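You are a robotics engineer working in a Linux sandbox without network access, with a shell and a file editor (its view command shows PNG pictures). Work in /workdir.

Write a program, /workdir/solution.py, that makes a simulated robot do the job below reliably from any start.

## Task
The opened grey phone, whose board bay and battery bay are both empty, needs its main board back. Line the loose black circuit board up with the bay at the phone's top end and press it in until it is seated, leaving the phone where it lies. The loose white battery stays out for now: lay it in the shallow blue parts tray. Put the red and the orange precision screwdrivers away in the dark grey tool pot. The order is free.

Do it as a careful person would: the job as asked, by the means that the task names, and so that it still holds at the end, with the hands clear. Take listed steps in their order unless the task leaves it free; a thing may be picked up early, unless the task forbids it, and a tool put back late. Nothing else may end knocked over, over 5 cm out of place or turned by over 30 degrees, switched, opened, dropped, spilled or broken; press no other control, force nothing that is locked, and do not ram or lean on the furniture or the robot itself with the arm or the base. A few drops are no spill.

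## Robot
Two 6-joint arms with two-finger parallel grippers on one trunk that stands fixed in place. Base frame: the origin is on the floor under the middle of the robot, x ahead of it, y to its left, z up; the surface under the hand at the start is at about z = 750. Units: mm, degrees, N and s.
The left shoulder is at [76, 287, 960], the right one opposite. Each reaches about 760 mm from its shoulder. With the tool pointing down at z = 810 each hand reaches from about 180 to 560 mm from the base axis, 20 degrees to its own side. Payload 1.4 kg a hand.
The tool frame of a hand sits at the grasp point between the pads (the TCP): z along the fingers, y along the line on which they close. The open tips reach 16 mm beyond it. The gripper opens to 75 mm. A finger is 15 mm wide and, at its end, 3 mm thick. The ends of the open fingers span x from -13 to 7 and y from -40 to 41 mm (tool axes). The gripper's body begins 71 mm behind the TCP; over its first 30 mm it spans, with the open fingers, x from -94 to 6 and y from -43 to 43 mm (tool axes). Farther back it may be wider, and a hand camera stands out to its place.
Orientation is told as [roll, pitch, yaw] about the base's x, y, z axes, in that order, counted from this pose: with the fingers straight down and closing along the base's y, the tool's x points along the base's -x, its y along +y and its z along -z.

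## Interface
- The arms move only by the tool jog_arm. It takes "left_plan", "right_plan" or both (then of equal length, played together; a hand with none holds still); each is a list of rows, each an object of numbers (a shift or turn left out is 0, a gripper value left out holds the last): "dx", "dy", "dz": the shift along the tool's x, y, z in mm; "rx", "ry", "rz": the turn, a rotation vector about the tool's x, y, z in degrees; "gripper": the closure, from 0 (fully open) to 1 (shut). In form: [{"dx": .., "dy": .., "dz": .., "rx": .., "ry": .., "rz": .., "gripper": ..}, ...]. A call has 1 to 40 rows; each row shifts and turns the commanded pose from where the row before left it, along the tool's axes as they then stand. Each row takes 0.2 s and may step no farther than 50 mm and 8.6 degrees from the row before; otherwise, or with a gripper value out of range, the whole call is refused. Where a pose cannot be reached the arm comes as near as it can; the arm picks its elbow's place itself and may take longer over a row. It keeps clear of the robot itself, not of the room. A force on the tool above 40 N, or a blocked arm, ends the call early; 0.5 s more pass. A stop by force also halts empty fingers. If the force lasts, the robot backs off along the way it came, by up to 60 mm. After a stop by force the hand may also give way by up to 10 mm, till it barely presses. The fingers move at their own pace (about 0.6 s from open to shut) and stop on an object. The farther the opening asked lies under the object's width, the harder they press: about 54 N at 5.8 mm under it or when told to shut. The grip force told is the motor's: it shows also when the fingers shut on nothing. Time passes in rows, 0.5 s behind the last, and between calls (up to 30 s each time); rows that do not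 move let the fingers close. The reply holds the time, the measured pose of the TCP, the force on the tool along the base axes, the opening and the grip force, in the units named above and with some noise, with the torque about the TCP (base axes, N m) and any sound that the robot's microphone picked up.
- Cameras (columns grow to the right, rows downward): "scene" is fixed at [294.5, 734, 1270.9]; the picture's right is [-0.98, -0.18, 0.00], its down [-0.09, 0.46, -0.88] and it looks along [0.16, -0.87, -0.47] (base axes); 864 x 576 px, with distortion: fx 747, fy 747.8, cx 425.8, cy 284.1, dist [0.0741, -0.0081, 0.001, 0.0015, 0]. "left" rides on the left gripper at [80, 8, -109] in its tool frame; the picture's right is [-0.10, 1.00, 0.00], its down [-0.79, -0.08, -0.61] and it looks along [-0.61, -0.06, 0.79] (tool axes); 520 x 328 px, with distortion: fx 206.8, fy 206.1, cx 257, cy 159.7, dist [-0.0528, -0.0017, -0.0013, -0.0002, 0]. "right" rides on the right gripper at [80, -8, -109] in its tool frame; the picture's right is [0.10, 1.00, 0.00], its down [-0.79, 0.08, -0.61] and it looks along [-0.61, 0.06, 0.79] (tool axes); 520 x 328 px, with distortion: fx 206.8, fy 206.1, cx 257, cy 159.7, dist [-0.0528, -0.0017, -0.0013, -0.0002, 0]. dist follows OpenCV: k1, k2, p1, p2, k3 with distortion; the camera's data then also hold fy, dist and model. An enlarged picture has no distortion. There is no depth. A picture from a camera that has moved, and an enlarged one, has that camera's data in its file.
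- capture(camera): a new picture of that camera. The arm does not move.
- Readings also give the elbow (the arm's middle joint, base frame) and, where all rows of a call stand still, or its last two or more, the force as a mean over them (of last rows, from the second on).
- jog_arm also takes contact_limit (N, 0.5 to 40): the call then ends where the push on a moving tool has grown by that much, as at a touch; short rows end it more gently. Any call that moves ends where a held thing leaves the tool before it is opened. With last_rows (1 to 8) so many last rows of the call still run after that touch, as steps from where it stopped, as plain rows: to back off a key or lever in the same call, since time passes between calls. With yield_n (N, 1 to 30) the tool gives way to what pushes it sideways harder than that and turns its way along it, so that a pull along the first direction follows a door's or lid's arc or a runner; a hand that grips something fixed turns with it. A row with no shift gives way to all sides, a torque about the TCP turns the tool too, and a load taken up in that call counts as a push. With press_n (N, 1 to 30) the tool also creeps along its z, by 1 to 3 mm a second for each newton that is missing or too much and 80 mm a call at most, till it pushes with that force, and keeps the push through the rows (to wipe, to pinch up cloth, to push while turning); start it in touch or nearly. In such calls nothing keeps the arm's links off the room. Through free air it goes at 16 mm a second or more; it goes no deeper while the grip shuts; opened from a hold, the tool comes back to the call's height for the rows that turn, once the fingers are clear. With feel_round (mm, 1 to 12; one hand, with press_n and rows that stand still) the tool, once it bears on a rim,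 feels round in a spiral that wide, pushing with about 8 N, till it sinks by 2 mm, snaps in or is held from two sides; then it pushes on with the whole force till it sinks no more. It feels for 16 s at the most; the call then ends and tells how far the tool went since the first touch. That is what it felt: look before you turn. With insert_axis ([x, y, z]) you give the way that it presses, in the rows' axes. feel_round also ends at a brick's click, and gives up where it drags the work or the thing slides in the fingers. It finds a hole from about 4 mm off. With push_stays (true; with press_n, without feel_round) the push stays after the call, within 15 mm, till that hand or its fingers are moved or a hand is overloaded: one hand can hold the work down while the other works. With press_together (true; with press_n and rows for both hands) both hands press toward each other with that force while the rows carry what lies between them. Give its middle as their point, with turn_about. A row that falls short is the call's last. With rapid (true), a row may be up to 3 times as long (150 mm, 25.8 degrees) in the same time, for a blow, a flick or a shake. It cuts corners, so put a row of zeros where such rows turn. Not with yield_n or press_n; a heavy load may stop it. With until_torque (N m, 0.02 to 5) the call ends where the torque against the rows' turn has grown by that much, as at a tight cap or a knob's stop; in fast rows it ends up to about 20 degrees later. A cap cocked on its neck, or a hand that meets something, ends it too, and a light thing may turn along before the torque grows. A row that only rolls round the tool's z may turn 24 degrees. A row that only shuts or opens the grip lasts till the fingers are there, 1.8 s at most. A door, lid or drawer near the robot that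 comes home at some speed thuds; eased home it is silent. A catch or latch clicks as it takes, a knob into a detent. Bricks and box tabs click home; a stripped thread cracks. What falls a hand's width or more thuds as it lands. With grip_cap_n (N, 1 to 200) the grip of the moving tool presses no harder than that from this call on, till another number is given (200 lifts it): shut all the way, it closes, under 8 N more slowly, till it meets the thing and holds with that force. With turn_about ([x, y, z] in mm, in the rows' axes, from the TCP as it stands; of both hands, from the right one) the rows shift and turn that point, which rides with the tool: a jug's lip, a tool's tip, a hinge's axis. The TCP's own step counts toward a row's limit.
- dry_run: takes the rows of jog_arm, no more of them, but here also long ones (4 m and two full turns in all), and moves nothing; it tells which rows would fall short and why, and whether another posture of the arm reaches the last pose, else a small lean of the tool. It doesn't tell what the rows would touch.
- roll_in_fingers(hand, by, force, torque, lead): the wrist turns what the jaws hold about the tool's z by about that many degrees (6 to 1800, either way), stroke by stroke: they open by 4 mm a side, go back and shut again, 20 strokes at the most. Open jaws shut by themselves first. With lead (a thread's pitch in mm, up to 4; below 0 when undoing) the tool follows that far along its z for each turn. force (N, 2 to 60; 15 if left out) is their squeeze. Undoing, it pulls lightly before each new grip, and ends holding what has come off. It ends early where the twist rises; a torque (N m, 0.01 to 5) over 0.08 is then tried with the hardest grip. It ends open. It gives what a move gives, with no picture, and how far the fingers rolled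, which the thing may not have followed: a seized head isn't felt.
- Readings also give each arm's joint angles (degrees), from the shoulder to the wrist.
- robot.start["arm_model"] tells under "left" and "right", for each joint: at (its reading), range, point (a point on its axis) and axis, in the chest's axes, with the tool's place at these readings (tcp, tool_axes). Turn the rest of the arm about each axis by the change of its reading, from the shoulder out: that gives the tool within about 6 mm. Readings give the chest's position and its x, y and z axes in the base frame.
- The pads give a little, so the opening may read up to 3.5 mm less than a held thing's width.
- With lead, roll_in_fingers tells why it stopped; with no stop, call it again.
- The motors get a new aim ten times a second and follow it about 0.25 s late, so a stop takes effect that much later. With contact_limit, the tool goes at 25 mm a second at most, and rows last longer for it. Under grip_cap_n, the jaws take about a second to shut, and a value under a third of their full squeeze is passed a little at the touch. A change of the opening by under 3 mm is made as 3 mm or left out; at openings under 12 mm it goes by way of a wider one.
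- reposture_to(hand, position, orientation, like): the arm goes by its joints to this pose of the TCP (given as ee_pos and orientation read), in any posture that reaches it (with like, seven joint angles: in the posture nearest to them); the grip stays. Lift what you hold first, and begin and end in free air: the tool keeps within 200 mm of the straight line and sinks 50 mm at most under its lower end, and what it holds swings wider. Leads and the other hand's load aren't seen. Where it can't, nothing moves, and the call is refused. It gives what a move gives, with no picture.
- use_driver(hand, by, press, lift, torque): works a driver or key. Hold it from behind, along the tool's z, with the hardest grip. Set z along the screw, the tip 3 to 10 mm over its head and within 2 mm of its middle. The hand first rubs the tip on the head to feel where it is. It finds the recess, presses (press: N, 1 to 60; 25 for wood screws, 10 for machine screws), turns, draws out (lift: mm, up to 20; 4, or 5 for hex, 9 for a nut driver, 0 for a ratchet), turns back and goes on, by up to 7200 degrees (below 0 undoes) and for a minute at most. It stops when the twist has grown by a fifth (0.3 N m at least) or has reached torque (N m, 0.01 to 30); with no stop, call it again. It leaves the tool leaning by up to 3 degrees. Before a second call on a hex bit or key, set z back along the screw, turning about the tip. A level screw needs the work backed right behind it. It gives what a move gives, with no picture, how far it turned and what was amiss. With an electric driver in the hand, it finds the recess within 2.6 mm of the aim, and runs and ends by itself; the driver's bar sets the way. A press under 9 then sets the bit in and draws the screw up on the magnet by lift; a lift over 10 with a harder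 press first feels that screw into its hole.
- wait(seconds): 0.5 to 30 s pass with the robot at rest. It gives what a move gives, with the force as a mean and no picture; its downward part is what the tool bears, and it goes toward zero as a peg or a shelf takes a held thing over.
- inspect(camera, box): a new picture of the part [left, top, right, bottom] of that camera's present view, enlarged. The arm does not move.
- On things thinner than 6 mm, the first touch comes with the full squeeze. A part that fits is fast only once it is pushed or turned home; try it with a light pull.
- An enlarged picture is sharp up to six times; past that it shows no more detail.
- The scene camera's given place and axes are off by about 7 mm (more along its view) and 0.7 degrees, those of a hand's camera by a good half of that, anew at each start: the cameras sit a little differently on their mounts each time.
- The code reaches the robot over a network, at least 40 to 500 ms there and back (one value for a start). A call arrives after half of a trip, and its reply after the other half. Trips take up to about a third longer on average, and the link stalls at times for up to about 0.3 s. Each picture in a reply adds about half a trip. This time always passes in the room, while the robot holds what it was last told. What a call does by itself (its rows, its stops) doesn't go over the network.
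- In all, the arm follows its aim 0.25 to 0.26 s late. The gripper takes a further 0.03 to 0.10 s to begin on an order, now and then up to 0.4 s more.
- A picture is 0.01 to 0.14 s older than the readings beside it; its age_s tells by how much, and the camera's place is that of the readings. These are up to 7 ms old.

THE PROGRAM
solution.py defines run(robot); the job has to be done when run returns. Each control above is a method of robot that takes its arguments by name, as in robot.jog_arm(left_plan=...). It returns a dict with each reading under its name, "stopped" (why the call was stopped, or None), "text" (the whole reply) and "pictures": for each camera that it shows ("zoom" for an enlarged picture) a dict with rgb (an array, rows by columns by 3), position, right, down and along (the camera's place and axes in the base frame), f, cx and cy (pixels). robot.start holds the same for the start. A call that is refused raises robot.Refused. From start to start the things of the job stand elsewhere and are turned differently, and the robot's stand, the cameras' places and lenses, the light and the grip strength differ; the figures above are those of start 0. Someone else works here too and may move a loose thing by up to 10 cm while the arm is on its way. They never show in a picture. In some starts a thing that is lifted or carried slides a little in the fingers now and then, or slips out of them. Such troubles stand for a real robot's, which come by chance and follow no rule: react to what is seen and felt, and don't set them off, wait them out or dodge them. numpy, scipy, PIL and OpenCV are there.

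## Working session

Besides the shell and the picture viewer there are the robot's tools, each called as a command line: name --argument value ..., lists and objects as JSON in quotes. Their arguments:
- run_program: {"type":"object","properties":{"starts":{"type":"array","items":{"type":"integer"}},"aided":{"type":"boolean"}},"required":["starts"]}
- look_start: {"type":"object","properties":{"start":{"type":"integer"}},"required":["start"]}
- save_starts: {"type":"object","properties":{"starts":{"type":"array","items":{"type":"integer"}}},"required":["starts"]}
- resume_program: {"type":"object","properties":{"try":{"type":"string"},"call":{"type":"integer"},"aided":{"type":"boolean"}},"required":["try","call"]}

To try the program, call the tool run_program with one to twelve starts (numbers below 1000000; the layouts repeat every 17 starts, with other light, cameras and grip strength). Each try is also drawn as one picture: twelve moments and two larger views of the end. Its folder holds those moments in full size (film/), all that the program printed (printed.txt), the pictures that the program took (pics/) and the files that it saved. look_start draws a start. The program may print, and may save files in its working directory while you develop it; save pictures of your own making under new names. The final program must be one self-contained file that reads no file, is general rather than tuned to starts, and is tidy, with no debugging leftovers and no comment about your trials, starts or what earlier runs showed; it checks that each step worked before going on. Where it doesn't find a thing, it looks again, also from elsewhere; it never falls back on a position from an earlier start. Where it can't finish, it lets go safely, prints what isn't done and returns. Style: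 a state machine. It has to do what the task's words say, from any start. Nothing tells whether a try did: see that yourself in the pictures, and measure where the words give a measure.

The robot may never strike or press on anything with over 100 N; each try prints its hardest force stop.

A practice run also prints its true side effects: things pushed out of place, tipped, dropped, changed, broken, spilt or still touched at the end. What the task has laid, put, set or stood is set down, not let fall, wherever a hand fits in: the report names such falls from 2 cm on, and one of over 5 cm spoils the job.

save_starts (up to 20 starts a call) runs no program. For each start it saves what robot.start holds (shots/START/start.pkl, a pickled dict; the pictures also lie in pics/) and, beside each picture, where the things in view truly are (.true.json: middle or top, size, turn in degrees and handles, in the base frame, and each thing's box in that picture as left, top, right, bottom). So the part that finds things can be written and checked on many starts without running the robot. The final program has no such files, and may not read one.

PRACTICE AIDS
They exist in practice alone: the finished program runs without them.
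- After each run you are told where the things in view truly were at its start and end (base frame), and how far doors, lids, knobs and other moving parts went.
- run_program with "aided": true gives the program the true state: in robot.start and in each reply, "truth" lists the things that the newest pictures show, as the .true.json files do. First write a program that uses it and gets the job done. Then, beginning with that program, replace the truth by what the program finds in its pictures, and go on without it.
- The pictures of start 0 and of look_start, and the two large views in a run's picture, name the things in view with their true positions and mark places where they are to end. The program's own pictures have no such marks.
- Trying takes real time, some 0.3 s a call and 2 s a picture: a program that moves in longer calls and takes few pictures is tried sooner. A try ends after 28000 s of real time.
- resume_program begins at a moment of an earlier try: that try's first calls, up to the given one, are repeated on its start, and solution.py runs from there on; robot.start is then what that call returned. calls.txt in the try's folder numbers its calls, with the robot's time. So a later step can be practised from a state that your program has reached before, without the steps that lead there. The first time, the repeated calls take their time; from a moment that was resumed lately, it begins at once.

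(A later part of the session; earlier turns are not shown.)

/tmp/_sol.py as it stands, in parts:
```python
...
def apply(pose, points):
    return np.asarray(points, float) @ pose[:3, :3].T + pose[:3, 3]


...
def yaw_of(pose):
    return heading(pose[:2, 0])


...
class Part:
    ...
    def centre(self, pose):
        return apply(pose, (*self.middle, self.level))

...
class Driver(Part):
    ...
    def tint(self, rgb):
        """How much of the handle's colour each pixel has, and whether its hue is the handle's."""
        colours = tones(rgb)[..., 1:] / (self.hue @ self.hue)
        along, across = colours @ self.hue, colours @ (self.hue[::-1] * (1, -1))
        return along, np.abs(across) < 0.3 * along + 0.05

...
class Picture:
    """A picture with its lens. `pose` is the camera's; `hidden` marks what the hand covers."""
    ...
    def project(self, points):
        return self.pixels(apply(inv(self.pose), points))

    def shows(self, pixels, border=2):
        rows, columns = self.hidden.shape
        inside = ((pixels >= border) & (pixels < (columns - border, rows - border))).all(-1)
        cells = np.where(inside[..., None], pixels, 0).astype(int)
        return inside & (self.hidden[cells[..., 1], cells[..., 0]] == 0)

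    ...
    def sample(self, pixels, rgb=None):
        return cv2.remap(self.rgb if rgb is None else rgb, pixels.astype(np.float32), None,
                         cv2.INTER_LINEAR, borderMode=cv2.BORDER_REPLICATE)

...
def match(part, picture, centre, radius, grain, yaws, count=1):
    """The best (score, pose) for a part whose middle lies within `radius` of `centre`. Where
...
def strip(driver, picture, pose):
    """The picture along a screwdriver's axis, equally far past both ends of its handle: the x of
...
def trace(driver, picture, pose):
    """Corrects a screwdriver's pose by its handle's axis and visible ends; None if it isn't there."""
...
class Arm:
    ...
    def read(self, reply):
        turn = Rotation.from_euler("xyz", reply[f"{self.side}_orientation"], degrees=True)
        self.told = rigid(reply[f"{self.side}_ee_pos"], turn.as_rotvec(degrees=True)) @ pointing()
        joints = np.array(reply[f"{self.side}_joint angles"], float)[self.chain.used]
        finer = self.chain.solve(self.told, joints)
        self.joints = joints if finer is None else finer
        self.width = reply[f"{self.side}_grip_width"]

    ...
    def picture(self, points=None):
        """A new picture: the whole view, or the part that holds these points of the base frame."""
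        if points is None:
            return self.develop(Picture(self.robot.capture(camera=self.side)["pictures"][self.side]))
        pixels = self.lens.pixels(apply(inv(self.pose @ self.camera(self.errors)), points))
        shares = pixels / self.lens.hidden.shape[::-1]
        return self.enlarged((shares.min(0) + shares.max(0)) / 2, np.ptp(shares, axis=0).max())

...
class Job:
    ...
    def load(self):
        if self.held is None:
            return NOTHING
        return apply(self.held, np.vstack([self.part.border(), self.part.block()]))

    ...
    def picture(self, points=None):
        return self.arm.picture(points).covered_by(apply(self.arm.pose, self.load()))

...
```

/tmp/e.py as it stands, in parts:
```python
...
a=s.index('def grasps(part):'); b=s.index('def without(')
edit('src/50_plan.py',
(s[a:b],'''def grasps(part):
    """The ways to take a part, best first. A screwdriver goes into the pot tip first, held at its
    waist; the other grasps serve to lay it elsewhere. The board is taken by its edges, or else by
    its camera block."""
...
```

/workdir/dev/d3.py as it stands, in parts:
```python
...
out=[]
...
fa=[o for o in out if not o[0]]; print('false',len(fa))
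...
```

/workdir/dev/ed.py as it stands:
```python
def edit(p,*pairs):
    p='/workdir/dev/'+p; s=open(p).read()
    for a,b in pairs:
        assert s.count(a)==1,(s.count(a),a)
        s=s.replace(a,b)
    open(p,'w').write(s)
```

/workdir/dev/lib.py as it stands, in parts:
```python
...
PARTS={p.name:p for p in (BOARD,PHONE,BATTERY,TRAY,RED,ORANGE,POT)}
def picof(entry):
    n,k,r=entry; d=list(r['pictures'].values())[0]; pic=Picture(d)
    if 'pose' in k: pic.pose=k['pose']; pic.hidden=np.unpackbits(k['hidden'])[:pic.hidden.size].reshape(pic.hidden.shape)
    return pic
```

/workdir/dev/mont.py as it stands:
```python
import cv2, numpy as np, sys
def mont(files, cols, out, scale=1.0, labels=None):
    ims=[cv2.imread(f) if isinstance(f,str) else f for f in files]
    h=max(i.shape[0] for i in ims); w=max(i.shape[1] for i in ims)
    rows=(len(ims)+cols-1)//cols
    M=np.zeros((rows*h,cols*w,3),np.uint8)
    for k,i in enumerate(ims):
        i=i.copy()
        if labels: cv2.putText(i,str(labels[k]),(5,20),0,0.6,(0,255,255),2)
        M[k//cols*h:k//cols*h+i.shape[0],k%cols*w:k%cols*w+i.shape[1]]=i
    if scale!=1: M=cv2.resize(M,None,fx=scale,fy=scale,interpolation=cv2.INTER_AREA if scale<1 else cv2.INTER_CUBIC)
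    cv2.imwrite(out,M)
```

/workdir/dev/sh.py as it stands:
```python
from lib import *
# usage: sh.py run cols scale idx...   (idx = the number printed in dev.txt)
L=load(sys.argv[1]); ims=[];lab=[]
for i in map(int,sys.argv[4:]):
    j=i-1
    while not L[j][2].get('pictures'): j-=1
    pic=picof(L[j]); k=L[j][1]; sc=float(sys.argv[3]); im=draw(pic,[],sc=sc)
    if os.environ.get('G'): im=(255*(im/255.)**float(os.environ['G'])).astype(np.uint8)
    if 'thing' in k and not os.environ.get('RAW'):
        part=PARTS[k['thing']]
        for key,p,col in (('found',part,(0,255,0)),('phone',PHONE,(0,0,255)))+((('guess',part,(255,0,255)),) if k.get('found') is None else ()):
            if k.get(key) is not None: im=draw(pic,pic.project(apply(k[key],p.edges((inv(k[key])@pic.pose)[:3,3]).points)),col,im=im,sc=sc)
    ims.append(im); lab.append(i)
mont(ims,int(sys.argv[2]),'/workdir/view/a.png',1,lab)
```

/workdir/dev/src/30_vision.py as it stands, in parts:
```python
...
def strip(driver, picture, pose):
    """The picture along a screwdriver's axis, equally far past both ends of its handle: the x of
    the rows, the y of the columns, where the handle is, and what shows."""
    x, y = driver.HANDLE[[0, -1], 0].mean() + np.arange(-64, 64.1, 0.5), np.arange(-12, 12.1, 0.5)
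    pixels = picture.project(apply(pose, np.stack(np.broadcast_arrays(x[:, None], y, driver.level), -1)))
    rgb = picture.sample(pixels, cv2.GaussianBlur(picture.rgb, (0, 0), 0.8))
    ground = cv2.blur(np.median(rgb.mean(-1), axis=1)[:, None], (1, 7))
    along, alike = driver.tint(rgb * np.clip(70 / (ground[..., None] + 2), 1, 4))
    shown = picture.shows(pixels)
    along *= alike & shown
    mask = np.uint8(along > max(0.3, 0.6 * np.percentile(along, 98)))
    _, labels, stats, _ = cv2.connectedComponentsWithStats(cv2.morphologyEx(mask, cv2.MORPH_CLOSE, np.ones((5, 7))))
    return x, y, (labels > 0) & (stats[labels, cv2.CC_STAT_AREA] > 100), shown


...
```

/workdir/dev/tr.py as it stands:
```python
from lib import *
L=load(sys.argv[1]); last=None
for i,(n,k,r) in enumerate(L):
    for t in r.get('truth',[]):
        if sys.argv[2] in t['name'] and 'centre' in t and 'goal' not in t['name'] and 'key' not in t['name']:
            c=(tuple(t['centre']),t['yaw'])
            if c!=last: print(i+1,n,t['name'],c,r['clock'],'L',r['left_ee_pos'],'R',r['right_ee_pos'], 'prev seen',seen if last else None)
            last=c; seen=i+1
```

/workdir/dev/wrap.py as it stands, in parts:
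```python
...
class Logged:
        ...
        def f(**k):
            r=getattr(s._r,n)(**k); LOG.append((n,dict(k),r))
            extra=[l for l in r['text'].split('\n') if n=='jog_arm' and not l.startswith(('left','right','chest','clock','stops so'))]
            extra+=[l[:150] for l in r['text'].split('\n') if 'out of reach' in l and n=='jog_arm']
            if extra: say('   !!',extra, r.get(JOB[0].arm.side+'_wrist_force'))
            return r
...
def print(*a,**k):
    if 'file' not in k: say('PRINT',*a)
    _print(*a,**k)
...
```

```bash
cd /workdir/dev; cat > mv.py <<'P'
import glob,pickle,sys,numpy as np
for d in sorted(glob.glob('/workdir/runs/*/log.pkl')):
    if d.split('/')[-2][:3]<sys.argv[1]: continue
    try: L=pickle.load(open(d,'rb'))
    except Exception as e: continue
    last={};out=[]
    for i,(n,k,r) in enumerate(L):
        for t in r.get('truth',[]):
            if 'centre' in t and 'goal' not in t['name'] and 'key' not in t['name']:
                c=np.array(t['centre']); nm=t['name']
                if nm in last and np.linalg.norm(c-last[nm][0])>12 and abs(c[2]-last[nm][0][2])<2:
                    dist=min(np.linalg.norm(c-r[s+'_ee_pos']) for s in('left','right'))
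                    if dist>60 or 'pot' in nm or 'tray' in nm: out.append((i+1,nm,last[nm][0],c,'seen',last[nm][1],'d%d'%dist))
                last[nm]=(c,i+1)
    print(d.split('/')[-2],len(L),*[' '.join(map(str,o)) for o in out[:4]],sep='\n    ' if out else ' ')
P
python3 mv.py 010 2>&1 | cut -c1-150
```

```text
010_start17 135
010_start34 137
011_start17 87
011_start26 104
012_start17
    509
    33 grey tool pot [549. 218. 790.] [598. 290. 790.] seen 32 d218
014_start17 6
015_start17 322
016_start18 190
016_start19 323
016_start20 364
016_start21
    339
    304 blue parts tray [ 531. -236.  758.] [ 547. -252.  758.] seen 303 d49
018_start20 184
018_start22 321
018_start23 256
018_start24 181
019_start22 235
019_start42 234
019_start43 184
019_start44 269
019_start45 225
019_start46 269
020_start47
    286
    34 opened grey phone [332. -30. 753.] [319. -38. 753.] seen 33 d109
    34 loudspeaker module [268. -50. 754.] [254. -54. 754.] seen 33 d173
020_start48 431
020_start49
    546
    387 blue parts tray [ 309. -265.  758.] [ 323. -262.  758.] seen 386 d44
020_start50 672
020_start55 847
020_start62 580
021_start43 97
022_start51 195
022_start52 271
022_start53
    251
    31 grey tool pot [604. 237. 790.] [539. 261. 790.] seen 30 d106
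    95 grey tool pot [550. 265. 790.] [565. 266. 790.] seen 94 d88
022_start54 232
022_start56 203
022_start57 266
```

```bash
cd /workdir/dev; python3 sh.py 022_start52 3 1 134 139 153 155 177 187
```

```text
(no output)
```

View /workdir/view/a.png

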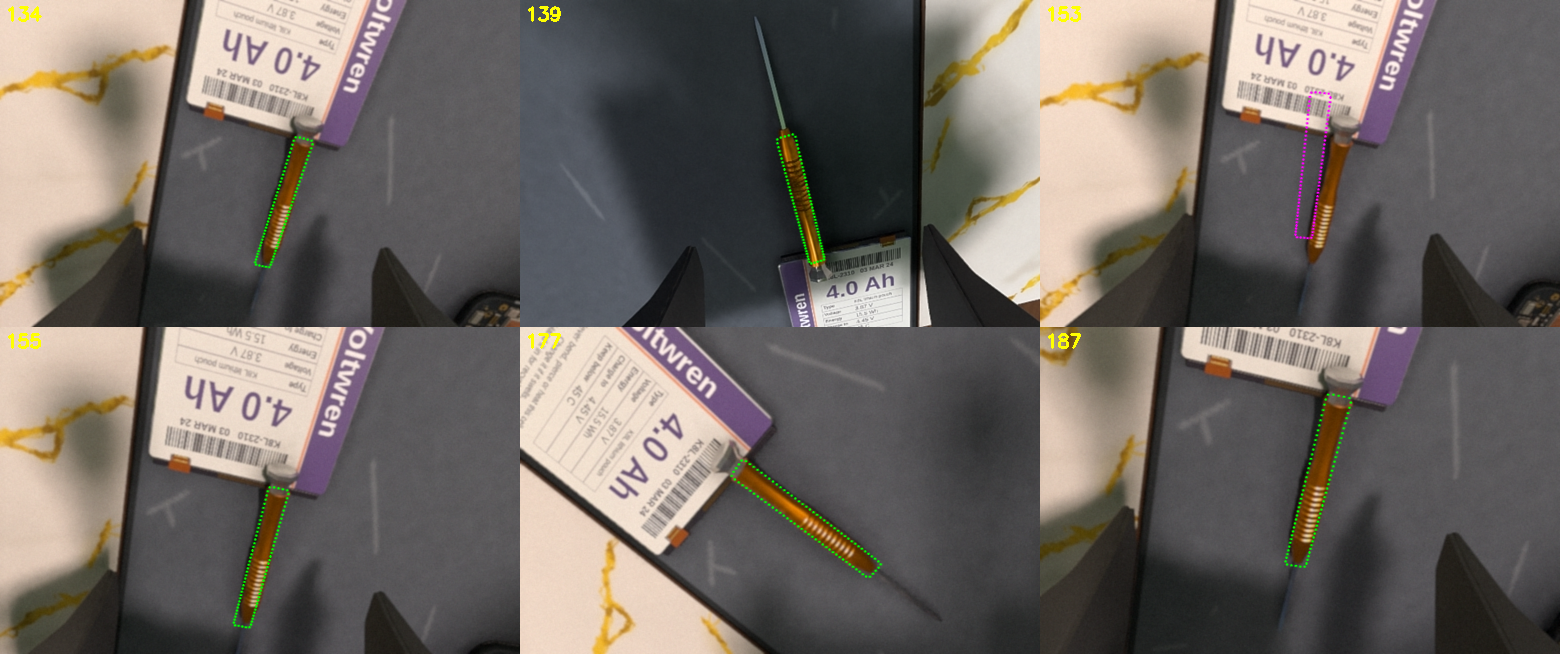

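```bash
cd /workdir/dev; cat d3.py | head -40; cat > d4.py <<'P'
from lib import *
L=load(sys.argv[1]); ims=[]
for i in map(int,sys.argv[2:]):
    e=L[i-1]; pic=picof(e); k=e[1]; part=PARTS[k['thing']]; pose=k['found']
    if pose is None: pose=match(part,pic,part.centre(k['guess'])[:2],35,0.9,part.YAWS)[0][1]
    x,y,h,sh=strip(part,pic,pose)
    px=pic.project(apply(pose,np.stack(np.broadcast_arrays(x[:,None],y,part.level),-1)))
    rgb=np.clip(pic.sample(px)*1.5,0,255).astype(np.uint8)[...,::-1]
    ims+= [rgb,np.dstack([h*255]*3).astype(np.uint8)]
cv2.imwrite('/workdir/view/a.png',cv2.resize(np.hstack(ims),None,fx=2.5,fy=2.5,interpolation=cv2.INTER_NEAREST))
P
python3 d4.py 022_start52 134 139 153 155 177 187
```

```text
from lib import *
def feats(driver, picture, pose):
    start, end = driver.HANDLE[[0, -1], 0]
    for _ in range(3):
        x, y, handle, shown = strip(driver, picture, pose)
        widths = handle.sum(1) / 2
        rows = np.flatnonzero(widths >= 2)
        whole = rows[shown[rows][:, np.abs(y) < 5].all(1)]
        if len(whole) < 36: return
        middles = handle[whole] @ y / (2 * widths[whole])
        slope, offset = np.polyfit(x[whole], middles, 1)
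        shifts = [x[row] - place for row, way, place in ((rows[0], -4, start), (rows[-1], 4, end))
                  if 0 <= row + way < len(x) and shown[row + way, np.abs(y) < 3].all()]
        if not shifts: return
        pose = pose @ rigid((0, offset, 0), (0, 0, heading((1, slope)))) @ rigid((np.mean(shifts), 0, 0))
    return pose,np.std(middles - slope * x[whole] - offset),shifts[-1]-shifts[0],np.median(widths[whole]),np.std(widths[whole]),len(whole)/2,len(shifts)
out=[]
for run in sys.argv[1:]:
    L=load(run); T={}
    for i,(n,k,r) in enumerate(L):
        for t in r.get('truth',[]):
            if 'centre' in t: T[t['name']]=t
        if k.get('thing','').endswith('driver') and 'guess' in k:
            pic=picof(L[i]); part=PARTS[k['thing']]; t=T.get(part.name.replace(' ',' precision '))
            m=match(part,pic,part.centre(k['guess'])[:2],25,0.6*part.grain,part.YAWS)
            if not m or m[0][0]<0.15 or t is None: continue
            s,pose=m[0]; f=feats(part,pic,pose); d=norm(part.centre(pose)[:2]-t['centre'][:2])
            out.append((d<50,run,i+1,part.name[:3],s,f and np.array(f[1:])))
tr=[o for o in out if o[0]]; F=np.array([[o[4],*o[5]] for o in tr if o[5] is not None])
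print('true',len(tr),'none',[(o[1],o[2]) for o in tr if o[5] is None]); print('score std dlen w wstd len ends'); print(np.percentile(F,[0,5,50,95,100],axis=0))
fa=[o for o in out if not o[0]]; print('false',len(fa))
for o in fa:
    if o[5] is not None and o[5][0]<1.0: print(*o[1:4],'%.2f'%o[4],o[5])
```

View /workdir/view/a.png

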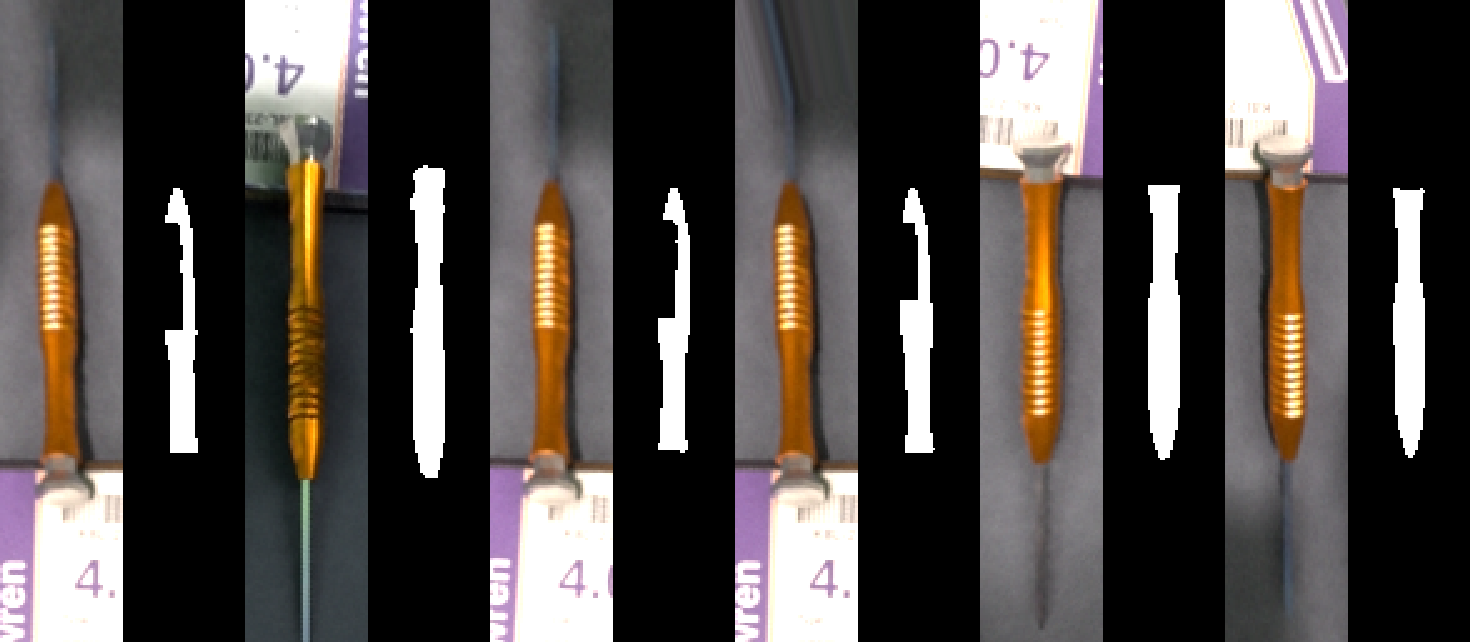

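```bash
cd /workdir/dev; cat > d5.py <<'P'
# collects driver sightings once
from lib import *
out=[]
for d in sorted(glob.glob('/workdir/runs/*/log.pkl')):
    run=d.split('/')[-2]
    if run[:3]<'015': continue
    L=pickle.load(open(d,'rb')); T={}
    for i,(n,k,r) in enumerate(L):
        for t in r.get('truth',[]):
            if 'centre' in t: T[t['name']]=t
        if k.get('thing','').endswith('driver'):
            pic=picof(L[i]); part=PARTS[k['thing']]; t=T.get(part.name.replace(' ',' precision '))
            if t is None: continue
            if 'guess' in k:
                m=match(part,pic,part.centre(k['guess'])[:2],25,0.6*part.grain,part.YAWS)
                if not m or m[0][0]<0.3: continue
                s,pose=m[0]
            else: s,pose=None,k['found']
            pic.rgb=pic.rgb.astype(np.uint8)
            out.append((run,i+1,part.name,s,pose,t,pic))
pickle.dump([o[:-1]+(o[-1].__dict__,) for o in out],open('/tmp/drv.pkl','wb')); print(len(out))
P
python3 d5.py
cat > d6.py <<'P'
from lib import *
D=pickle.load(open('/tmp/drv.pkl','rb'))
def mk(d):
    p=Picture.__new__(Picture); p.__dict__.update(d); p.rgb=p.rgb.astype(np.float32); return p
def like(driver,picture,pose):
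    x, y, handle, shown = strip(driver, picture, pose)
    radii, model = handle.sum(1) / 4, np.interp(x, *driver.HANDLE.T)
    known = shown[:, np.abs(y) < 5].all(1) & (np.abs(x - x.mean()) < 27.5)
    uneven = (model - model[::-1]) * known * known[::-1]
    return (radii - radii[::-1]) @ uneven / max(uneven @ uneven, 5)
def test():
    none=[];ls=[];fa=[];hn=[]
    for run,i,name,s,pose,t,d in D:
        pic=mk(d); part=PARTS[name]; true=norm(part.centre(pose)[:2]-t['centre'][:2])<55
        p=trace(part,pic,pose)
        if s is None:
            if p is None: hn.append((run,i))
        elif true and s>0.45:
            if p is None: none.append((run,i))
            elif t['tilt']>75: ls.append((round(like(part,pic,p)*np.sign(np.cos(np.radians(yaw_of(p)-t['yaw']-95))),2),run,i))
        elif not true and p is not None: fa.append((run,i,round(s,2)))
    print('none',none); print('hand none',len(hn),'of',sum(o[3] is None for o in D),hn); print('like',len(ls),sorted(ls)[:10],np.percentile([l[0] for l in ls],[10,50])); print('false',[f for f in fa if f[2]>0.4])
if __name__=='__main__': test()
P
python3 d6.py
```

```text
684
none [('019_start42', 12), ('020_start62', 552), ('020_start62', 554), ('022_start52', 153), ('022_start52', 185)]
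hand none 17 of 152 [('016_start19', 310), ('016_start20', 309), ('018_start20', 89), ('018_start23', 166), ('018_start24', 88), ('018_start24', 143), ('019_start22', 102), ('019_start22', 193), ('020_start50', 315), ('020_start55', 447), ('022_start51', 88), ('022_start53', 165), ('022_start53', 194), ('022_start54', 194), ('022_start56', 84), ('022_start56', 163), ('022_start57', 168)]
like 400 [(np.float64(-1.47), '016_start20', 251), (np.float64(-1.47), '016_start20', 356), (np.float64(-1.46), '016_start20', 351), (np.float64(-1.46), '016_start20', 359), (np.float64(-1.38), '016_start20', 257), (np.float64(-1.36), '016_start20', 362), (np.float64(-1.34), '020_start50', 324), (np.float64(-1.34), '020_start50', 330), (np.float64(-1.31), '020_start50', 337), (np.float64(-1.28), '016_start20', 254)] [-0.87  0.93]
false [('016_start19', 22, 0.85), ('016_start19', 132, 0.86), ('016_start19', 153, 0.86), ('016_start19', 196, 0.86), ('016_start19', 217, 0.86), ('016_start19', 238, 0.86), ('019_start22', 72, 0.62)]
```

```bash
cd /workdir/dev; cat > d7.py <<'P'
import d6
from d6 import *
import lib
def mkstrip(n,blur,low):
  def strip(driver, picture, pose):
    x, y = driver.HANDLE[[0, -1], 0].mean() + np.arange(-64, 64.1, 0.5), np.arange(-12, 12.1, 0.5)
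    pixels = picture.project(apply(pose, np.stack(np.broadcast_arrays(x[:, None], y, driver.level), -1)))
    rgb = picture.sample(pixels, cv2.GaussianBlur(picture.rgb, (0, 0), blur))
    if n: rgb = cv2.morphologyEx(rgb, cv2.MORPH_OPEN, np.ones((n, 1)))
    ground = cv2.blur(np.median(rgb.mean(-1), axis=1)[:, None], (1, 7))
    along, alike = driver.tint(rgb * np.clip(70 / (ground[..., None] + 2), 1, 4))
    shown = picture.shows(pixels)
    along *= alike & shown
    mask = np.uint8(along > max(0.3, low * np.percentile(along, 98)))
    _, labels, stats, _ = cv2.connectedComponentsWithStats(cv2.morphologyEx(mask, cv2.MORPH_CLOSE, np.ones((5, 7))))
    return x, y, (labels > 0) & (stats[labels, cv2.CC_STAT_AREA] > 100), shown
  return strip
base={}
for n,blur,low in ((0,.8,.6),(7,.8,.6),(7,.5,.6),(7,.5,.5),(9,.6,.5),(7,.5,.42)):
    d6.strip=lib.strip=mkstrip(n,blur,low)
    none=[];ls=[];hn=0;fa=[];dp=[]
    for run,i,name,s,pose,t,d in D:
        pic=mk(d); part=PARTS[name]; true=norm(part.centre(pose)[:2]-t['centre'][:2])<70
        p=trace(part,pic,pose)
        if s is None: hn+=p is None
        elif true and s>.45:
            if p is None: none.append((run[-7:],i)); continue
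            l=like(part,pic,p)
            if not n: base[run,i]=(p,np.sign(l)*(-1 if run=='022_start52' and i in(134,144,155,164) else 1))
            if (run,i) in base:
                b,sg=base[run,i]; ls.append((round(float(l*sg*np.sign(b[:3,0]@p[:3,0])),2),run[-7:],i)); dp.append((inv(b)@p)[:2,3])
        elif not true and p is not None and s>.4: fa.append((run,i))
    print(n,blur,low,'none',none,'hand',hn,'false',fa,'\n   ',sorted(ls)[:8],np.percentile([l[0] for l in ls],[5,50]),np.mean(dp,0),np.std(dp,0))
P
python3 d7.py
```

```text
0 0.8 0.6 none [('start42', 12), ('start62', 552), ('start62', 554), ('start52', 153), ('start52', 185)] hand 17 false [] 
    [(-1.25, 'start52', 144), (-1.24, 'start52', 134), (-1.14, 'start52', 164), (-1.07, 'start52', 155), (0.0, 'start20', 13), (0.0, 'start24', 13), (0.0, 'start45', 16), (0.0, 'start46', 174)] [0.48 0.95] [ 0. -0.] [0. 0.]
7 0.8 0.6 none [('start42', 12), ('start62', 552), ('start62', 554), ('start52', 144), ('start52', 153)] hand 17 false [] 
    [(-1.19, 'start52', 134), (-1.13, 'start52', 155), (-1.05, 'start52', 164), (-0.07, 'start46', 174), (0.0, 'start20', 13), (0.0, 'start24', 13), (0.0, 'start45', 16), (0.0, 'start50', 25)] [0.46 0.91] [-0.01  0.  ] [0.15 0.08]
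7 0.5 0.6 none [('start42', 12), ('start62', 552), ('start62', 554)] hand 16 false [] 
    [(-1.1, 'start52', 134), (-1.05, 'start52', 164), (-0.89, 'start52', 144), (-0.76, 'start46', 171), (-0.57, 'start52', 155), (-0.5, 'start46', 174), (0.0, 'start20', 13), (0.0, 'start24', 13)] [0.44 0.97] [0.01 0.02] [0.17 0.13]
7 0.5 0.5 none [('start42', 12), ('start62', 552), ('start62', 554)] hand 20 false [] 
    [(-0.98, 'start46', 171), (-0.74, 'start46', 174), (-0.33, 'start52', 134), (0.0, 'start20', 13), (0.0, 'start24', 13), (0.0, 'start45', 16), (0.0, 'start50', 25), (0.0, 'start62', 15)] [0.57 0.99] [ 0.02 -0.03] [0.24 0.2 ]
9 0.6 0.5 none [('start42', 12), ('start62', 552), ('start62', 554)] hand 22 false [] 
    [(-0.85, 'start46', 171), (-0.84, 'start52', 134), (-0.62, 'start46', 174), (0.0, 'start20', 13), (0.0, 'start24', 13), (0.0, 'start45', 16), (0.0, 'start50', 25), (0.0, 'start62', 15)] [0.56 0.96] [ 0.02 -0.03] [0.26 0.2 ]
7 0.5 0.42 none [('start20', 351), ('start62', 552), ('start62', 554)] hand 24 false [] 
    [(-1.22, 'start46', 171), (-0.7, 'start46', 174), (-0.54, 'start20', 262), (0.0, 'start20', 13), (0.0, 'start24', 13), (0.0, 'start45', 16), (0.0, 'start50', 25), (0.0, 'start57', 179)] [0.51 0.91] [ 0.04 -0.05] [0.33 0.25]
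```

```bash
cd /workdir/dev; python3 - <<'P'
s=open('d7.py').read()
s=s.replace("    if n: rgb = cv2.morphologyEx(rgb, cv2.MORPH_OPEN, np.ones((n, 1)))\n","")
s=s.replace("    mask = np.uint8(along > max(0.3, low * np.percentile(along, 98)))\n","""    mask = along > max(0.3, 0.6 * np.percentile(along, 98))
    chroma = np.ptp(rgb, axis=-1)
    if n and mask.any(): mask |= (along > n) & (chroma > low * np.median(chroma[mask]))
    mask=np.uint8(mask)
""")
s=s.replace("((0,.8,.6),(7,.8,.6),(7,.5,.6),(7,.5,.5),(9,.6,.5),(7,.5,.42))","((0,.8,.6),(.15,.8,.7),(.15,.8,.85),(.25,.8,.7),(.25,.8,.85),(.2,.8,1))")
open('d8.py','w').write(s)
P
python3 d8.py; python3 d4.py 019_start46 171 174 
```

```text
0 0.8 0.6 none [('start42', 12), ('start62', 552), ('start62', 554), ('start52', 153), ('start52', 185)] hand 17 false [] 
    [(-1.25, 'start52', 144), (-1.24, 'start52', 134), (-1.14, 'start52', 164), (-1.07, 'start52', 155), (0.0, 'start20', 13), (0.0, 'start24', 13), (0.0, 'start45', 16), (0.0, 'start46', 174)] [0.48 0.95] [ 0. -0.] [0. 0.]
0.15 0.8 0.7 none [('start20', 351), ('start62', 552), ('start62', 554)] hand 23 false [] 
    [(-1.1, 'start46', 171), (-1.02, 'start20', 262), (-0.96, 'start46', 174), (0.0, 'start20', 13), (0.0, 'start24', 13), (0.0, 'start45', 16), (0.0, 'start50', 25), (0.0, 'start62', 15)] [0.57 0.95] [-0.05 -0.05] [0.45 0.24]
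0.15 0.8 0.85 none [('start62', 552), ('start62', 554)] hand 23 false [] 
    [(-0.85, 'start46', 171), (-0.83, 'start46', 174), (-0.65, 'start20', 262), (0.0, 'start20', 13), (0.0, 'start24', 13), (0.0, 'start45', 16), (0.0, 'start50', 25), (0.0, 'start62', 15)] [0.5  0.95] [-0.04 -0.03] [0.39 0.22]
0.25 0.8 0.7 none [('start20', 351), ('start62', 552), ('start62', 554)] hand 23 false [] 
    [(-1.1, 'start46', 171), (-1.02, 'start20', 262), (-0.96, 'start46', 174), (0.0, 'start20', 13), (0.0, 'start24', 13), (0.0, 'start45', 16), (0.0, 'start50', 25), (0.0, 'start62', 15)] [0.57 0.95] [-0.05 -0.05] [0.44 0.24]
0.25 0.8 0.85 none [('start62', 552), ('start62', 554)] hand 23 false [] 
    [(-0.85, 'start46', 171), (-0.83, 'start46', 174), (-0.65, 'start20', 262), (0.0, 'start20', 13), (0.0, 'start24', 13), (0.0, 'start45', 16), (0.0, 'start50', 25), (0.0, 'start62', 15)] [0.5  0.95] [-0.04 -0.03] [0.39 0.22]
0.2 0.8 1 none [('start42', 12), ('start62', 552), ('start62', 554)] hand 22 false [] 
    [(-0.7, 'start46', 174), (-0.69, 'start52', 134), (-0.51, 'start20', 262), (-0.49, 'start52', 155), (-0.43, 'start52', 144), (-0.26, 'start46', 171), (0.0, 'start20', 13), (0.0, 'start20', 13)] [0.47 0.95] [-0.05 -0.01] [0.31 0.16]
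```

View /workdir/view/a.png

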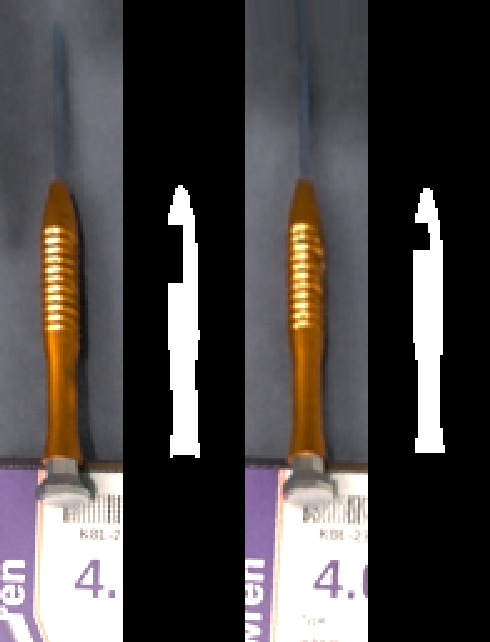

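```bash
cd /workdir/dev; python3 - <<'P'
import sys; sys.path.insert(0,'/workdir/dev')
from ed import edit
edit('src/30_vision.py',
('''    mask = np.uint8(along > max(0.3, 0.6 * np.percentile(along, 98)))
    _, labels, stats, _ = cv2.connectedComponentsWithStats(cv2.morphologyEx(mask, cv2.MORPH_CLOSE, np.ones((5, 7))))
''','''    deep, chroma = along > max(0.3, 0.6 * np.percentile(along, 98)), np.ptp(rgb, axis=-1)
    glints = (along > 0.25) & (chroma > 0.8 * np.median(chroma[deep])) if deep.any() else deep
    mask = cv2.morphologyEx(np.uint8(deep | glints), cv2.MORPH_CLOSE, np.ones((5, 7)))
    _, labels, stats, _ = cv2.connectedComponentsWithStats(mask)
'''))
P
cat > d9.py <<'P'
from d6 import *
ims=[];lab=[]
for run,i,name,s,pose,t,d in D:
    pic=mk(d); part=PARTS[name]
    if s is None and trace(part,pic,pose) is None or (run,i)==('016_start20',262):
        x,y,h,sh=strip(part,pic,pose)
        px=pic.project(apply(pose,np.stack(np.broadcast_arrays(x[:,None],y,part.level),-1)))
        rgb=np.clip(pic.sample(px)*1.5,0,255).astype(np.uint8)[...,::-1]
        ims+= [np.vstack([rgb,np.dstack([h*255,h*255,(h|~sh)*255]).astype(np.uint8)])]; lab.append((run,i))
print(lab)
cv2.imwrite('/workdir/view/a.png',cv2.resize(np.hstack(ims),None,fx=1.4,fy=1.4,interpolation=cv2.INTER_NEAREST))
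P
python3 d9.py
```

```text
[('016_start19', 310), ('016_start20', 262), ('016_start20', 309), ('018_start20', 89), ('018_start20', 144), ('018_start23', 166), ('018_start23', 196), ('018_start24', 88), ('018_start24', 143), ('019_start22', 102), ('019_start22', 193), ('019_start46', 227), ('020_start48', 338), ('020_start50', 315), ('020_start50', 458), ('020_start55', 447), ('022_start51', 88), ('022_start53', 165), ('022_start53', 194), ('022_start54', 194), ('022_start56', 84), ('022_start56', 163), ('022_start57', 168), ('022_start57', 195)]
```

View /workdir/view/a.png

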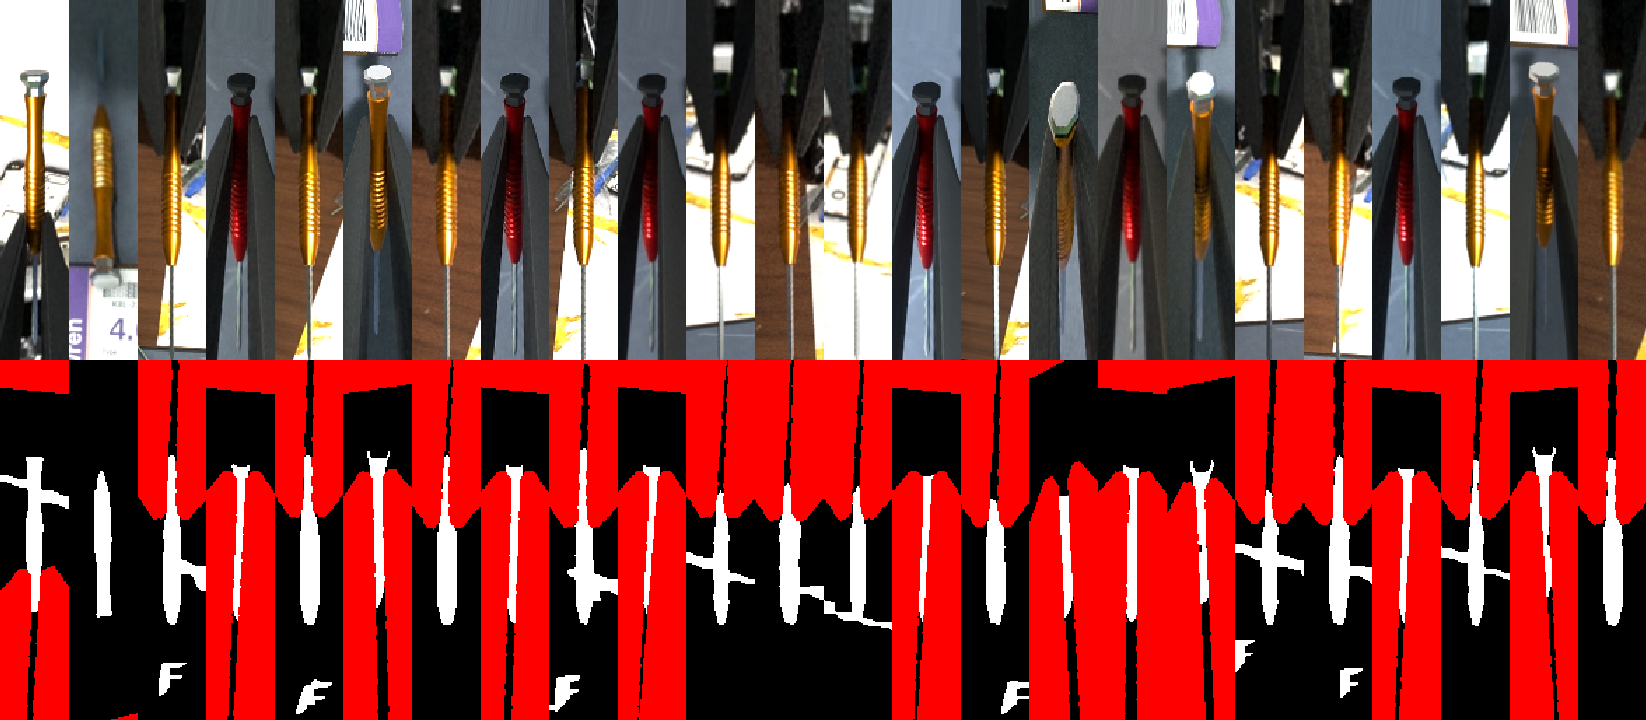

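```bash
cd /workdir/dev; python3 - <<'P'
import sys; sys.path.insert(0,'/workdir/dev')
from ed import edit
edit('src/30_vision.py',
('''    _, labels, stats, _ = cv2.connectedComponentsWithStats(mask)
''','''    _, labels, stats, _ = cv2.connectedComponentsWithStats(cv2.morphologyEx(mask, cv2.MORPH_OPEN, np.ones((17, 1))))
'''))
P
python3 d9.py; python3 - <<'P'
import sys; sys.path.insert(0,'/workdir/dev')
from d6 import *
ls=[];none=[];fa=[]
for run,i,name,s,pose,t,d in D:
    if s is None or s<.45: continue
    pic=mk(d); part=PARTS[name]; true=norm(part.centre(pose)[:2]-t['centre'][:2])<70
    p=trace(part,pic,pose)
    if true and p is None: none.append((run,i))
    elif true: ls.append((round(abs(float(like(part,pic,p))),2),run[-7:],i))
    elif p is not None: fa.append((run,i,s))
print(none,fa,sorted(ls)[:25],np.percentile([l[0] for l in ls],[5,50]))
P
```

```text
[('016_start20', 262), ('018_start20', 89), ('018_start23', 166), ('018_start23', 196), ('018_start24', 88), ('018_start24', 143), ('019_start22', 102), ('020_start50', 315), ('020_start50', 458), ('020_start55', 447), ('022_start51', 88), ('022_start53', 165), ('022_start53', 194), ('022_start56', 84), ('022_start57', 168), ('022_start57', 195)]
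[('020_start62', 552), ('020_start62', 554)] [] [(0.0, 'start20', 13), (0.0, 'start24', 13), (0.0, 'start42', 12), (0.0, 'start45', 16), (0.0, 'start50', 25), (0.0, 'start62', 15), (0.01, 'start20', 13), (0.01, 'start22', 72), (0.17, 'start62', 421), (0.19, 'start57', 179), (0.39, 'start19', 12), (0.43, 'start22', 144), (0.43, 'start51', 129), (0.43, 'start62', 346), (0.45, 'start19', 241), (0.45, 'start44', 124), (0.46, 'start57', 183), (0.47, 'start19', 220), (0.48, 'start18', 24), (0.48, 'start19', 156), (0.49, 'start20', 103), (0.49, 'start50', 298), (0.5, 'start42', 169), (0.5, 'start53', 181), (0.51, 'start19', 135)] [0.49 0.8 ]
```

View /workdir/view/a.png

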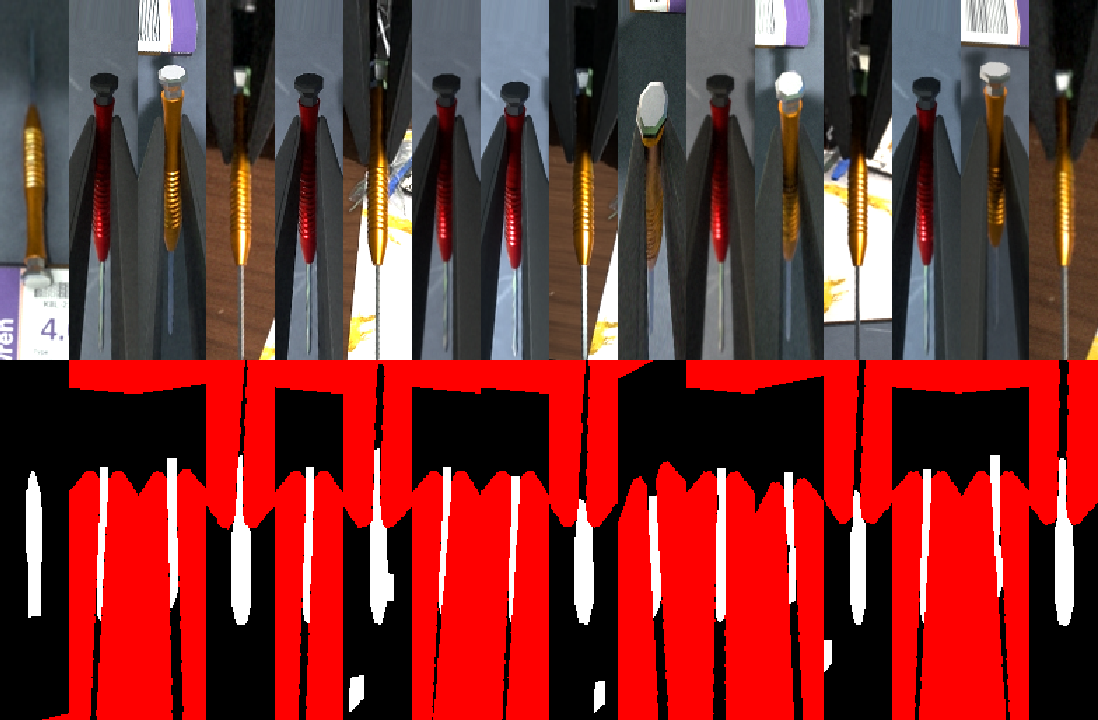

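```bash
cd /workdir/dev; python3 - <<'P'
import sys; sys.path.insert(0,'/workdir/dev')
from ed import edit
edit('src/30_vision.py',
('''    _, labels, stats, _ = cv2.connectedComponentsWithStats(cv2.morphologyEx(mask, cv2.MORPH_OPEN, np.ones((17, 1))))
    return x, y, (labels > 0) & (stats[labels, cv2.CC_STAT_AREA] > 100), shown
''','''    _, labels = cv2.connectedComponents(cv2.morphologyEx(mask, cv2.MORPH_OPEN, np.ones((17, 1))))
    areas = np.bincount(labels.ravel(), labels.ravel() > 0)
    return x, y, areas[labels] > max(100, 0.4 * areas.max()), shown
'''))
P
python3 d9.py
```

```text
[('016_start20', 262), ('018_start20', 89), ('018_start23', 166), ('018_start24', 88), ('019_start22', 102), ('020_start50', 315), ('020_start55', 447), ('022_start51', 88), ('022_start53', 165), ('022_start56', 84), ('022_start57', 168)]
```

```bash
cd /workdir/dev; python3 tr.py 022_start57 "opened grey"; awk '$1>=22 && $1<=92' ../runs/022_start57/dev.txt | cut -c1-200;  awk '$1>=207 && $1<=270' ../runs/022_start57/dev.txt | cut -c1-200
```

```text
1 start opened grey phone ((332.0, -30.0, 753.0), -90.0) 0.0 L [258.6, 465.4, 1019.6] R [300.2, -146.8, 1021.5] prev seen None
55 jog_arm opened grey phone ((332.0, -29.0, 753.0), -89.0) 76.4 L [381.6, -34.2, 778.8] R [207.7, -523.0, 1007.4] prev seen 54
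60 jog_arm opened grey phone ((332.0, -28.0, 753.0), -88.0) 81.1 L [380.3, -34.7, 775.9] R [207.7, -523.0, 1007.4] prev seen 59
 22   bottle [636.9 377.3 750.0 | 0.0 0.0 0.0] err [-1.1 -1.7] true [638, 379, 1061] y-50 t0
 22 LOCATE main board
 22 APPROACH main board
 22   plan ('left', Grasp(cost=0.7, along=0, yaw=0, lean=7, roll=0, width=64.5, opening=75.0, across=0.0, up=0.0), 'None')
 25   sight l main board OK m 0.78 sup 0.90 sh 1.00 X0 [513.9 109.3 750.0 | 0.0 0.0 -2.5]err [-5.1 -0.7] true [519, 110, 752] y-90 t0
 25 TAKE main board
 27   sight l main board OK m 0.74 sup 0.86 sh 1.00 X0 [514.3 111.6 750.0 | 0.0 0.0 -2.3]err [-4.7  1.6] true [519, 110, 752] y-90 t0
 32   touch [-1.6  2.1 -1.5] [-9.3, 3.4, 5.7]
 35   hand True m 0.66 sup 0.92 sh 0.92 w 64.2 [1.1 0.2 0.4 | 0.2 -0.3 -0.2] err [-5.9  0.4] true [520, 114, 782] y-90 t0
 35 LINE_UP main board
 37   sight l phone OK m 0.42 sup 0.86 sh 0.64 X0 [375.4 -30.0 750.0 | 0.0 0.0 -2.6]err [-7.   2.3] true [332, -30, 753] y-90 t0
 39   bay [0.2 0.6 22.5 | 0.0 -0.6 -0.4] sup 0.87 sh 0.91 ph sup 0.96 sh 0.56 X0 (array([ 0.,  1., 21.]), 0.0, 0, [771.0, 776.0])
 51   bay [-2.5 1.7 8.0 | 0.3 -2.4 0.1] sup 0.70 sh 0.91 ph sup 0.91 sh 0.40 X1 (array([-3.,  2.,  6.]), 0.0, 1, [756.0, 762.0])
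 54   bay [-0.1 -0.5 8.8 | 0.3 2.3 -0.3] sup 0.81 sh 0.91 ph sup 0.88 sh 0.50 X0 (array([0., 0., 7.]), 0.0, 3, [756.0, 764.0])
 65   bay [0.3 -2.3 9.5 | 0.2 0.4 -1.2] sup 0.83 sh 0.91 ph sup 0.93 sh 0.50 X0 (array([ 0., -1.,  8.]), -2.0, 1, [758.0, 763.0])
 72   bay [-0.5 -0.4 8.3 | 0.4 -0.3 -0.0] sup 0.77 sh 0.91 ph sup 0.93 sh 0.50 X1 (array([-1.,  1.,  6.]), -1.0, 1, [756.0, 762.0])
 72   release [376.6 -26.8 774.2 | 0.2 -5.8 -0.8] 64.2
 76 CHECK_BAY main board
 77   bay [0.8 -0.5 5.6 | 0.1 -1.7 -0.0] sup 0.78 sh 1.00 ph sup 0.98 sh 0.46 X0 (array([0., 1., 3.]), -1.0, 0, [754.0, 759.0])
 77 PRESS main board
 82   touch [-1.   1.2 -1.2] [-2.7, 3.2, 6.2]
 88    !! ['heard: snap'] [0.2, -1.7, 23.0]
 91 CHECK_BAY main board
 92   bay [0.6 -0.6 4.5 | -0.7 -3.4 -0.2] sup 0.77 sh 1.00 ph sup 0.85 sh 0.49 X0 (array([0., 1., 2.]), -1.0, 0, [753.0, 757.0])
 92 LOCATE red screwdriver
 92 APPROACH red screwdriver
 92   plan ('left', Grasp(cost=0.2, along=44, yaw=0, lean=0, roll=0, width=7.0, opening=26.0, across=0.0, up=0.0), '[413.5 120.9 750.0 | 0.0 0.0 61.3]')
207   shows True
207 LOCATE battery
207 APPROACH battery
207   plan ('right', Grasp(cost=0.0, along=0, yaw=90, lean=0, roll=0, width=61.5, opening=75.0, across=0.0, up=0.0), 'None')
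211   sight r battery OK m 0.71 sup 0.85 sh 0.91 X2 [526.2 -144.9 750.0 | 0.0 0.0 0.0]err [-3.8  4.1] true [530, -149, 752] y0 t0
211 APPROACH battery
211   plan ('right', Grasp(cost=0.0, along=0, yaw=90, lean=0, roll=0, width=61.5, opening=75.0, across=0.0, up=0.0), 'None')
214   sight r battery OK m 0.74 sup 0.88 sh 1.00 X0 [524.3 -145.4 750.0 | 0.0 0.0 -0.1]err [-5.7  3.6] true [530, -149, 752] y0 t0
214 TAKE battery
216   sight r battery OK m 0.73 sup 0.78 sh 1.00 X1 [523.9 -144.4 750.0 | 0.0 0.0 -0.1]err [-6.1  4.6] true [530, -149, 752] y0 t0
222   touch [ 0.7 -0.7  0.8] [-5.1, -1.3, 6.1]
225   hand True m 0.60 sup 0.78 sh 0.80 w 61.4 [0.1 -1.0 -1.1 | -0.2 0.4 0.1] err [-6.   3.1] true [528, -149, 778] y0 t1
225 LAY_IN_TRAY battery
226    !! ['stopped in row 6 (right hand): the held thing left the tool; the commanded pose is now the measured one'] [2.2, 0.9, 0.7]
226 PRINT lay_in_tray: stopped in row 6 (right hand): the held thing left the tool; the commanded pose is now the measured one
226 RECOVER battery
228   release [455.8 -188.7 810.9 | -0.1 0.5 55.2] 0.0
235   sight r battery OK m 0.77 sup 0.98 sh 0.87 X0 [487.1 -180.8 750.0 | 0.0 0.0 -20.6]err [-2.9 -1.8] true [490, -179, 752] y-20 t0
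235 LOCATE battery
235 APPROACH battery
235   plan ('right', Grasp(cost=0.0, along=0, yaw=90, lean=0, roll=0, width=61.5, opening=75.0, across=0.0, up=0.0), 'None')
238   sight r battery OK m 0.82 sup 0.82 sh 1.00 X1 [483.6 -176.6 750.0 | 0.0 0.0 -20.1]err [-6.4  2.4] true [490, -179, 752] y-20 t0
238 TAKE battery
240   sight r battery OK m 0.79 sup 0.79 sh 1.00 X0 [483.1 -175.5 750.0 | 0.0 0.0 -20.1]err [-6.9  3.5] true [490, -179, 752] y-20 t0
244   touch [0.8 0.9 1.4] [-0.4, 0.0, 5.4]
247   hand True m 0.65 sup 0.88 sh 0.79 w 61.1 [-0.3 -2.2 -1.5 | -1.0 -0.6 -0.7] err [-6.5  2.2] true [489, -179, 778] y-20 t0
247 LAY_IN_TRAY battery
249   sight r tray OK m 0.69 sup 1.00 sh 0.55 X1 [324.8 -238.0 750.0 | 0.0 0.0 5.1]err [-4.2  0. ] true [329, -238, 758] y-175 t0
250   hand True m 0.54 sup 0.86 sh 0.83 w 61.1 [-0.3 -2.0 -4.6 | 2.3 0.2 0.3] err [-5.3  0.9] true [340, -233, 795] y-84 t3
258   touch [ 0.5 -0.6 -0.4] [1.3, 0.6, 3.8]
259   release [328.8 -238.8 772.6 | -0.4 2.2 4.8] 61.1
262 CHECK_TRAY battery
264   sight r battery OK m 0.57 sup 0.64 sh 1.00 [325.9 -240.1 750.1 | 1.4 -2.6 -84.8]err [-5.3 -1.1] true [331, -239, 756] y-85 t0
265   sight r tray OK m 0.82 sup 0.77 sh 0.89 X0 [324.2 -239.0 750.0 | 0.0 0.0 5.3]err [-4.8 -1. ] true [329, -238, 758] y-175 t0
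265 FINISH battery
266 PRINT all is done
```

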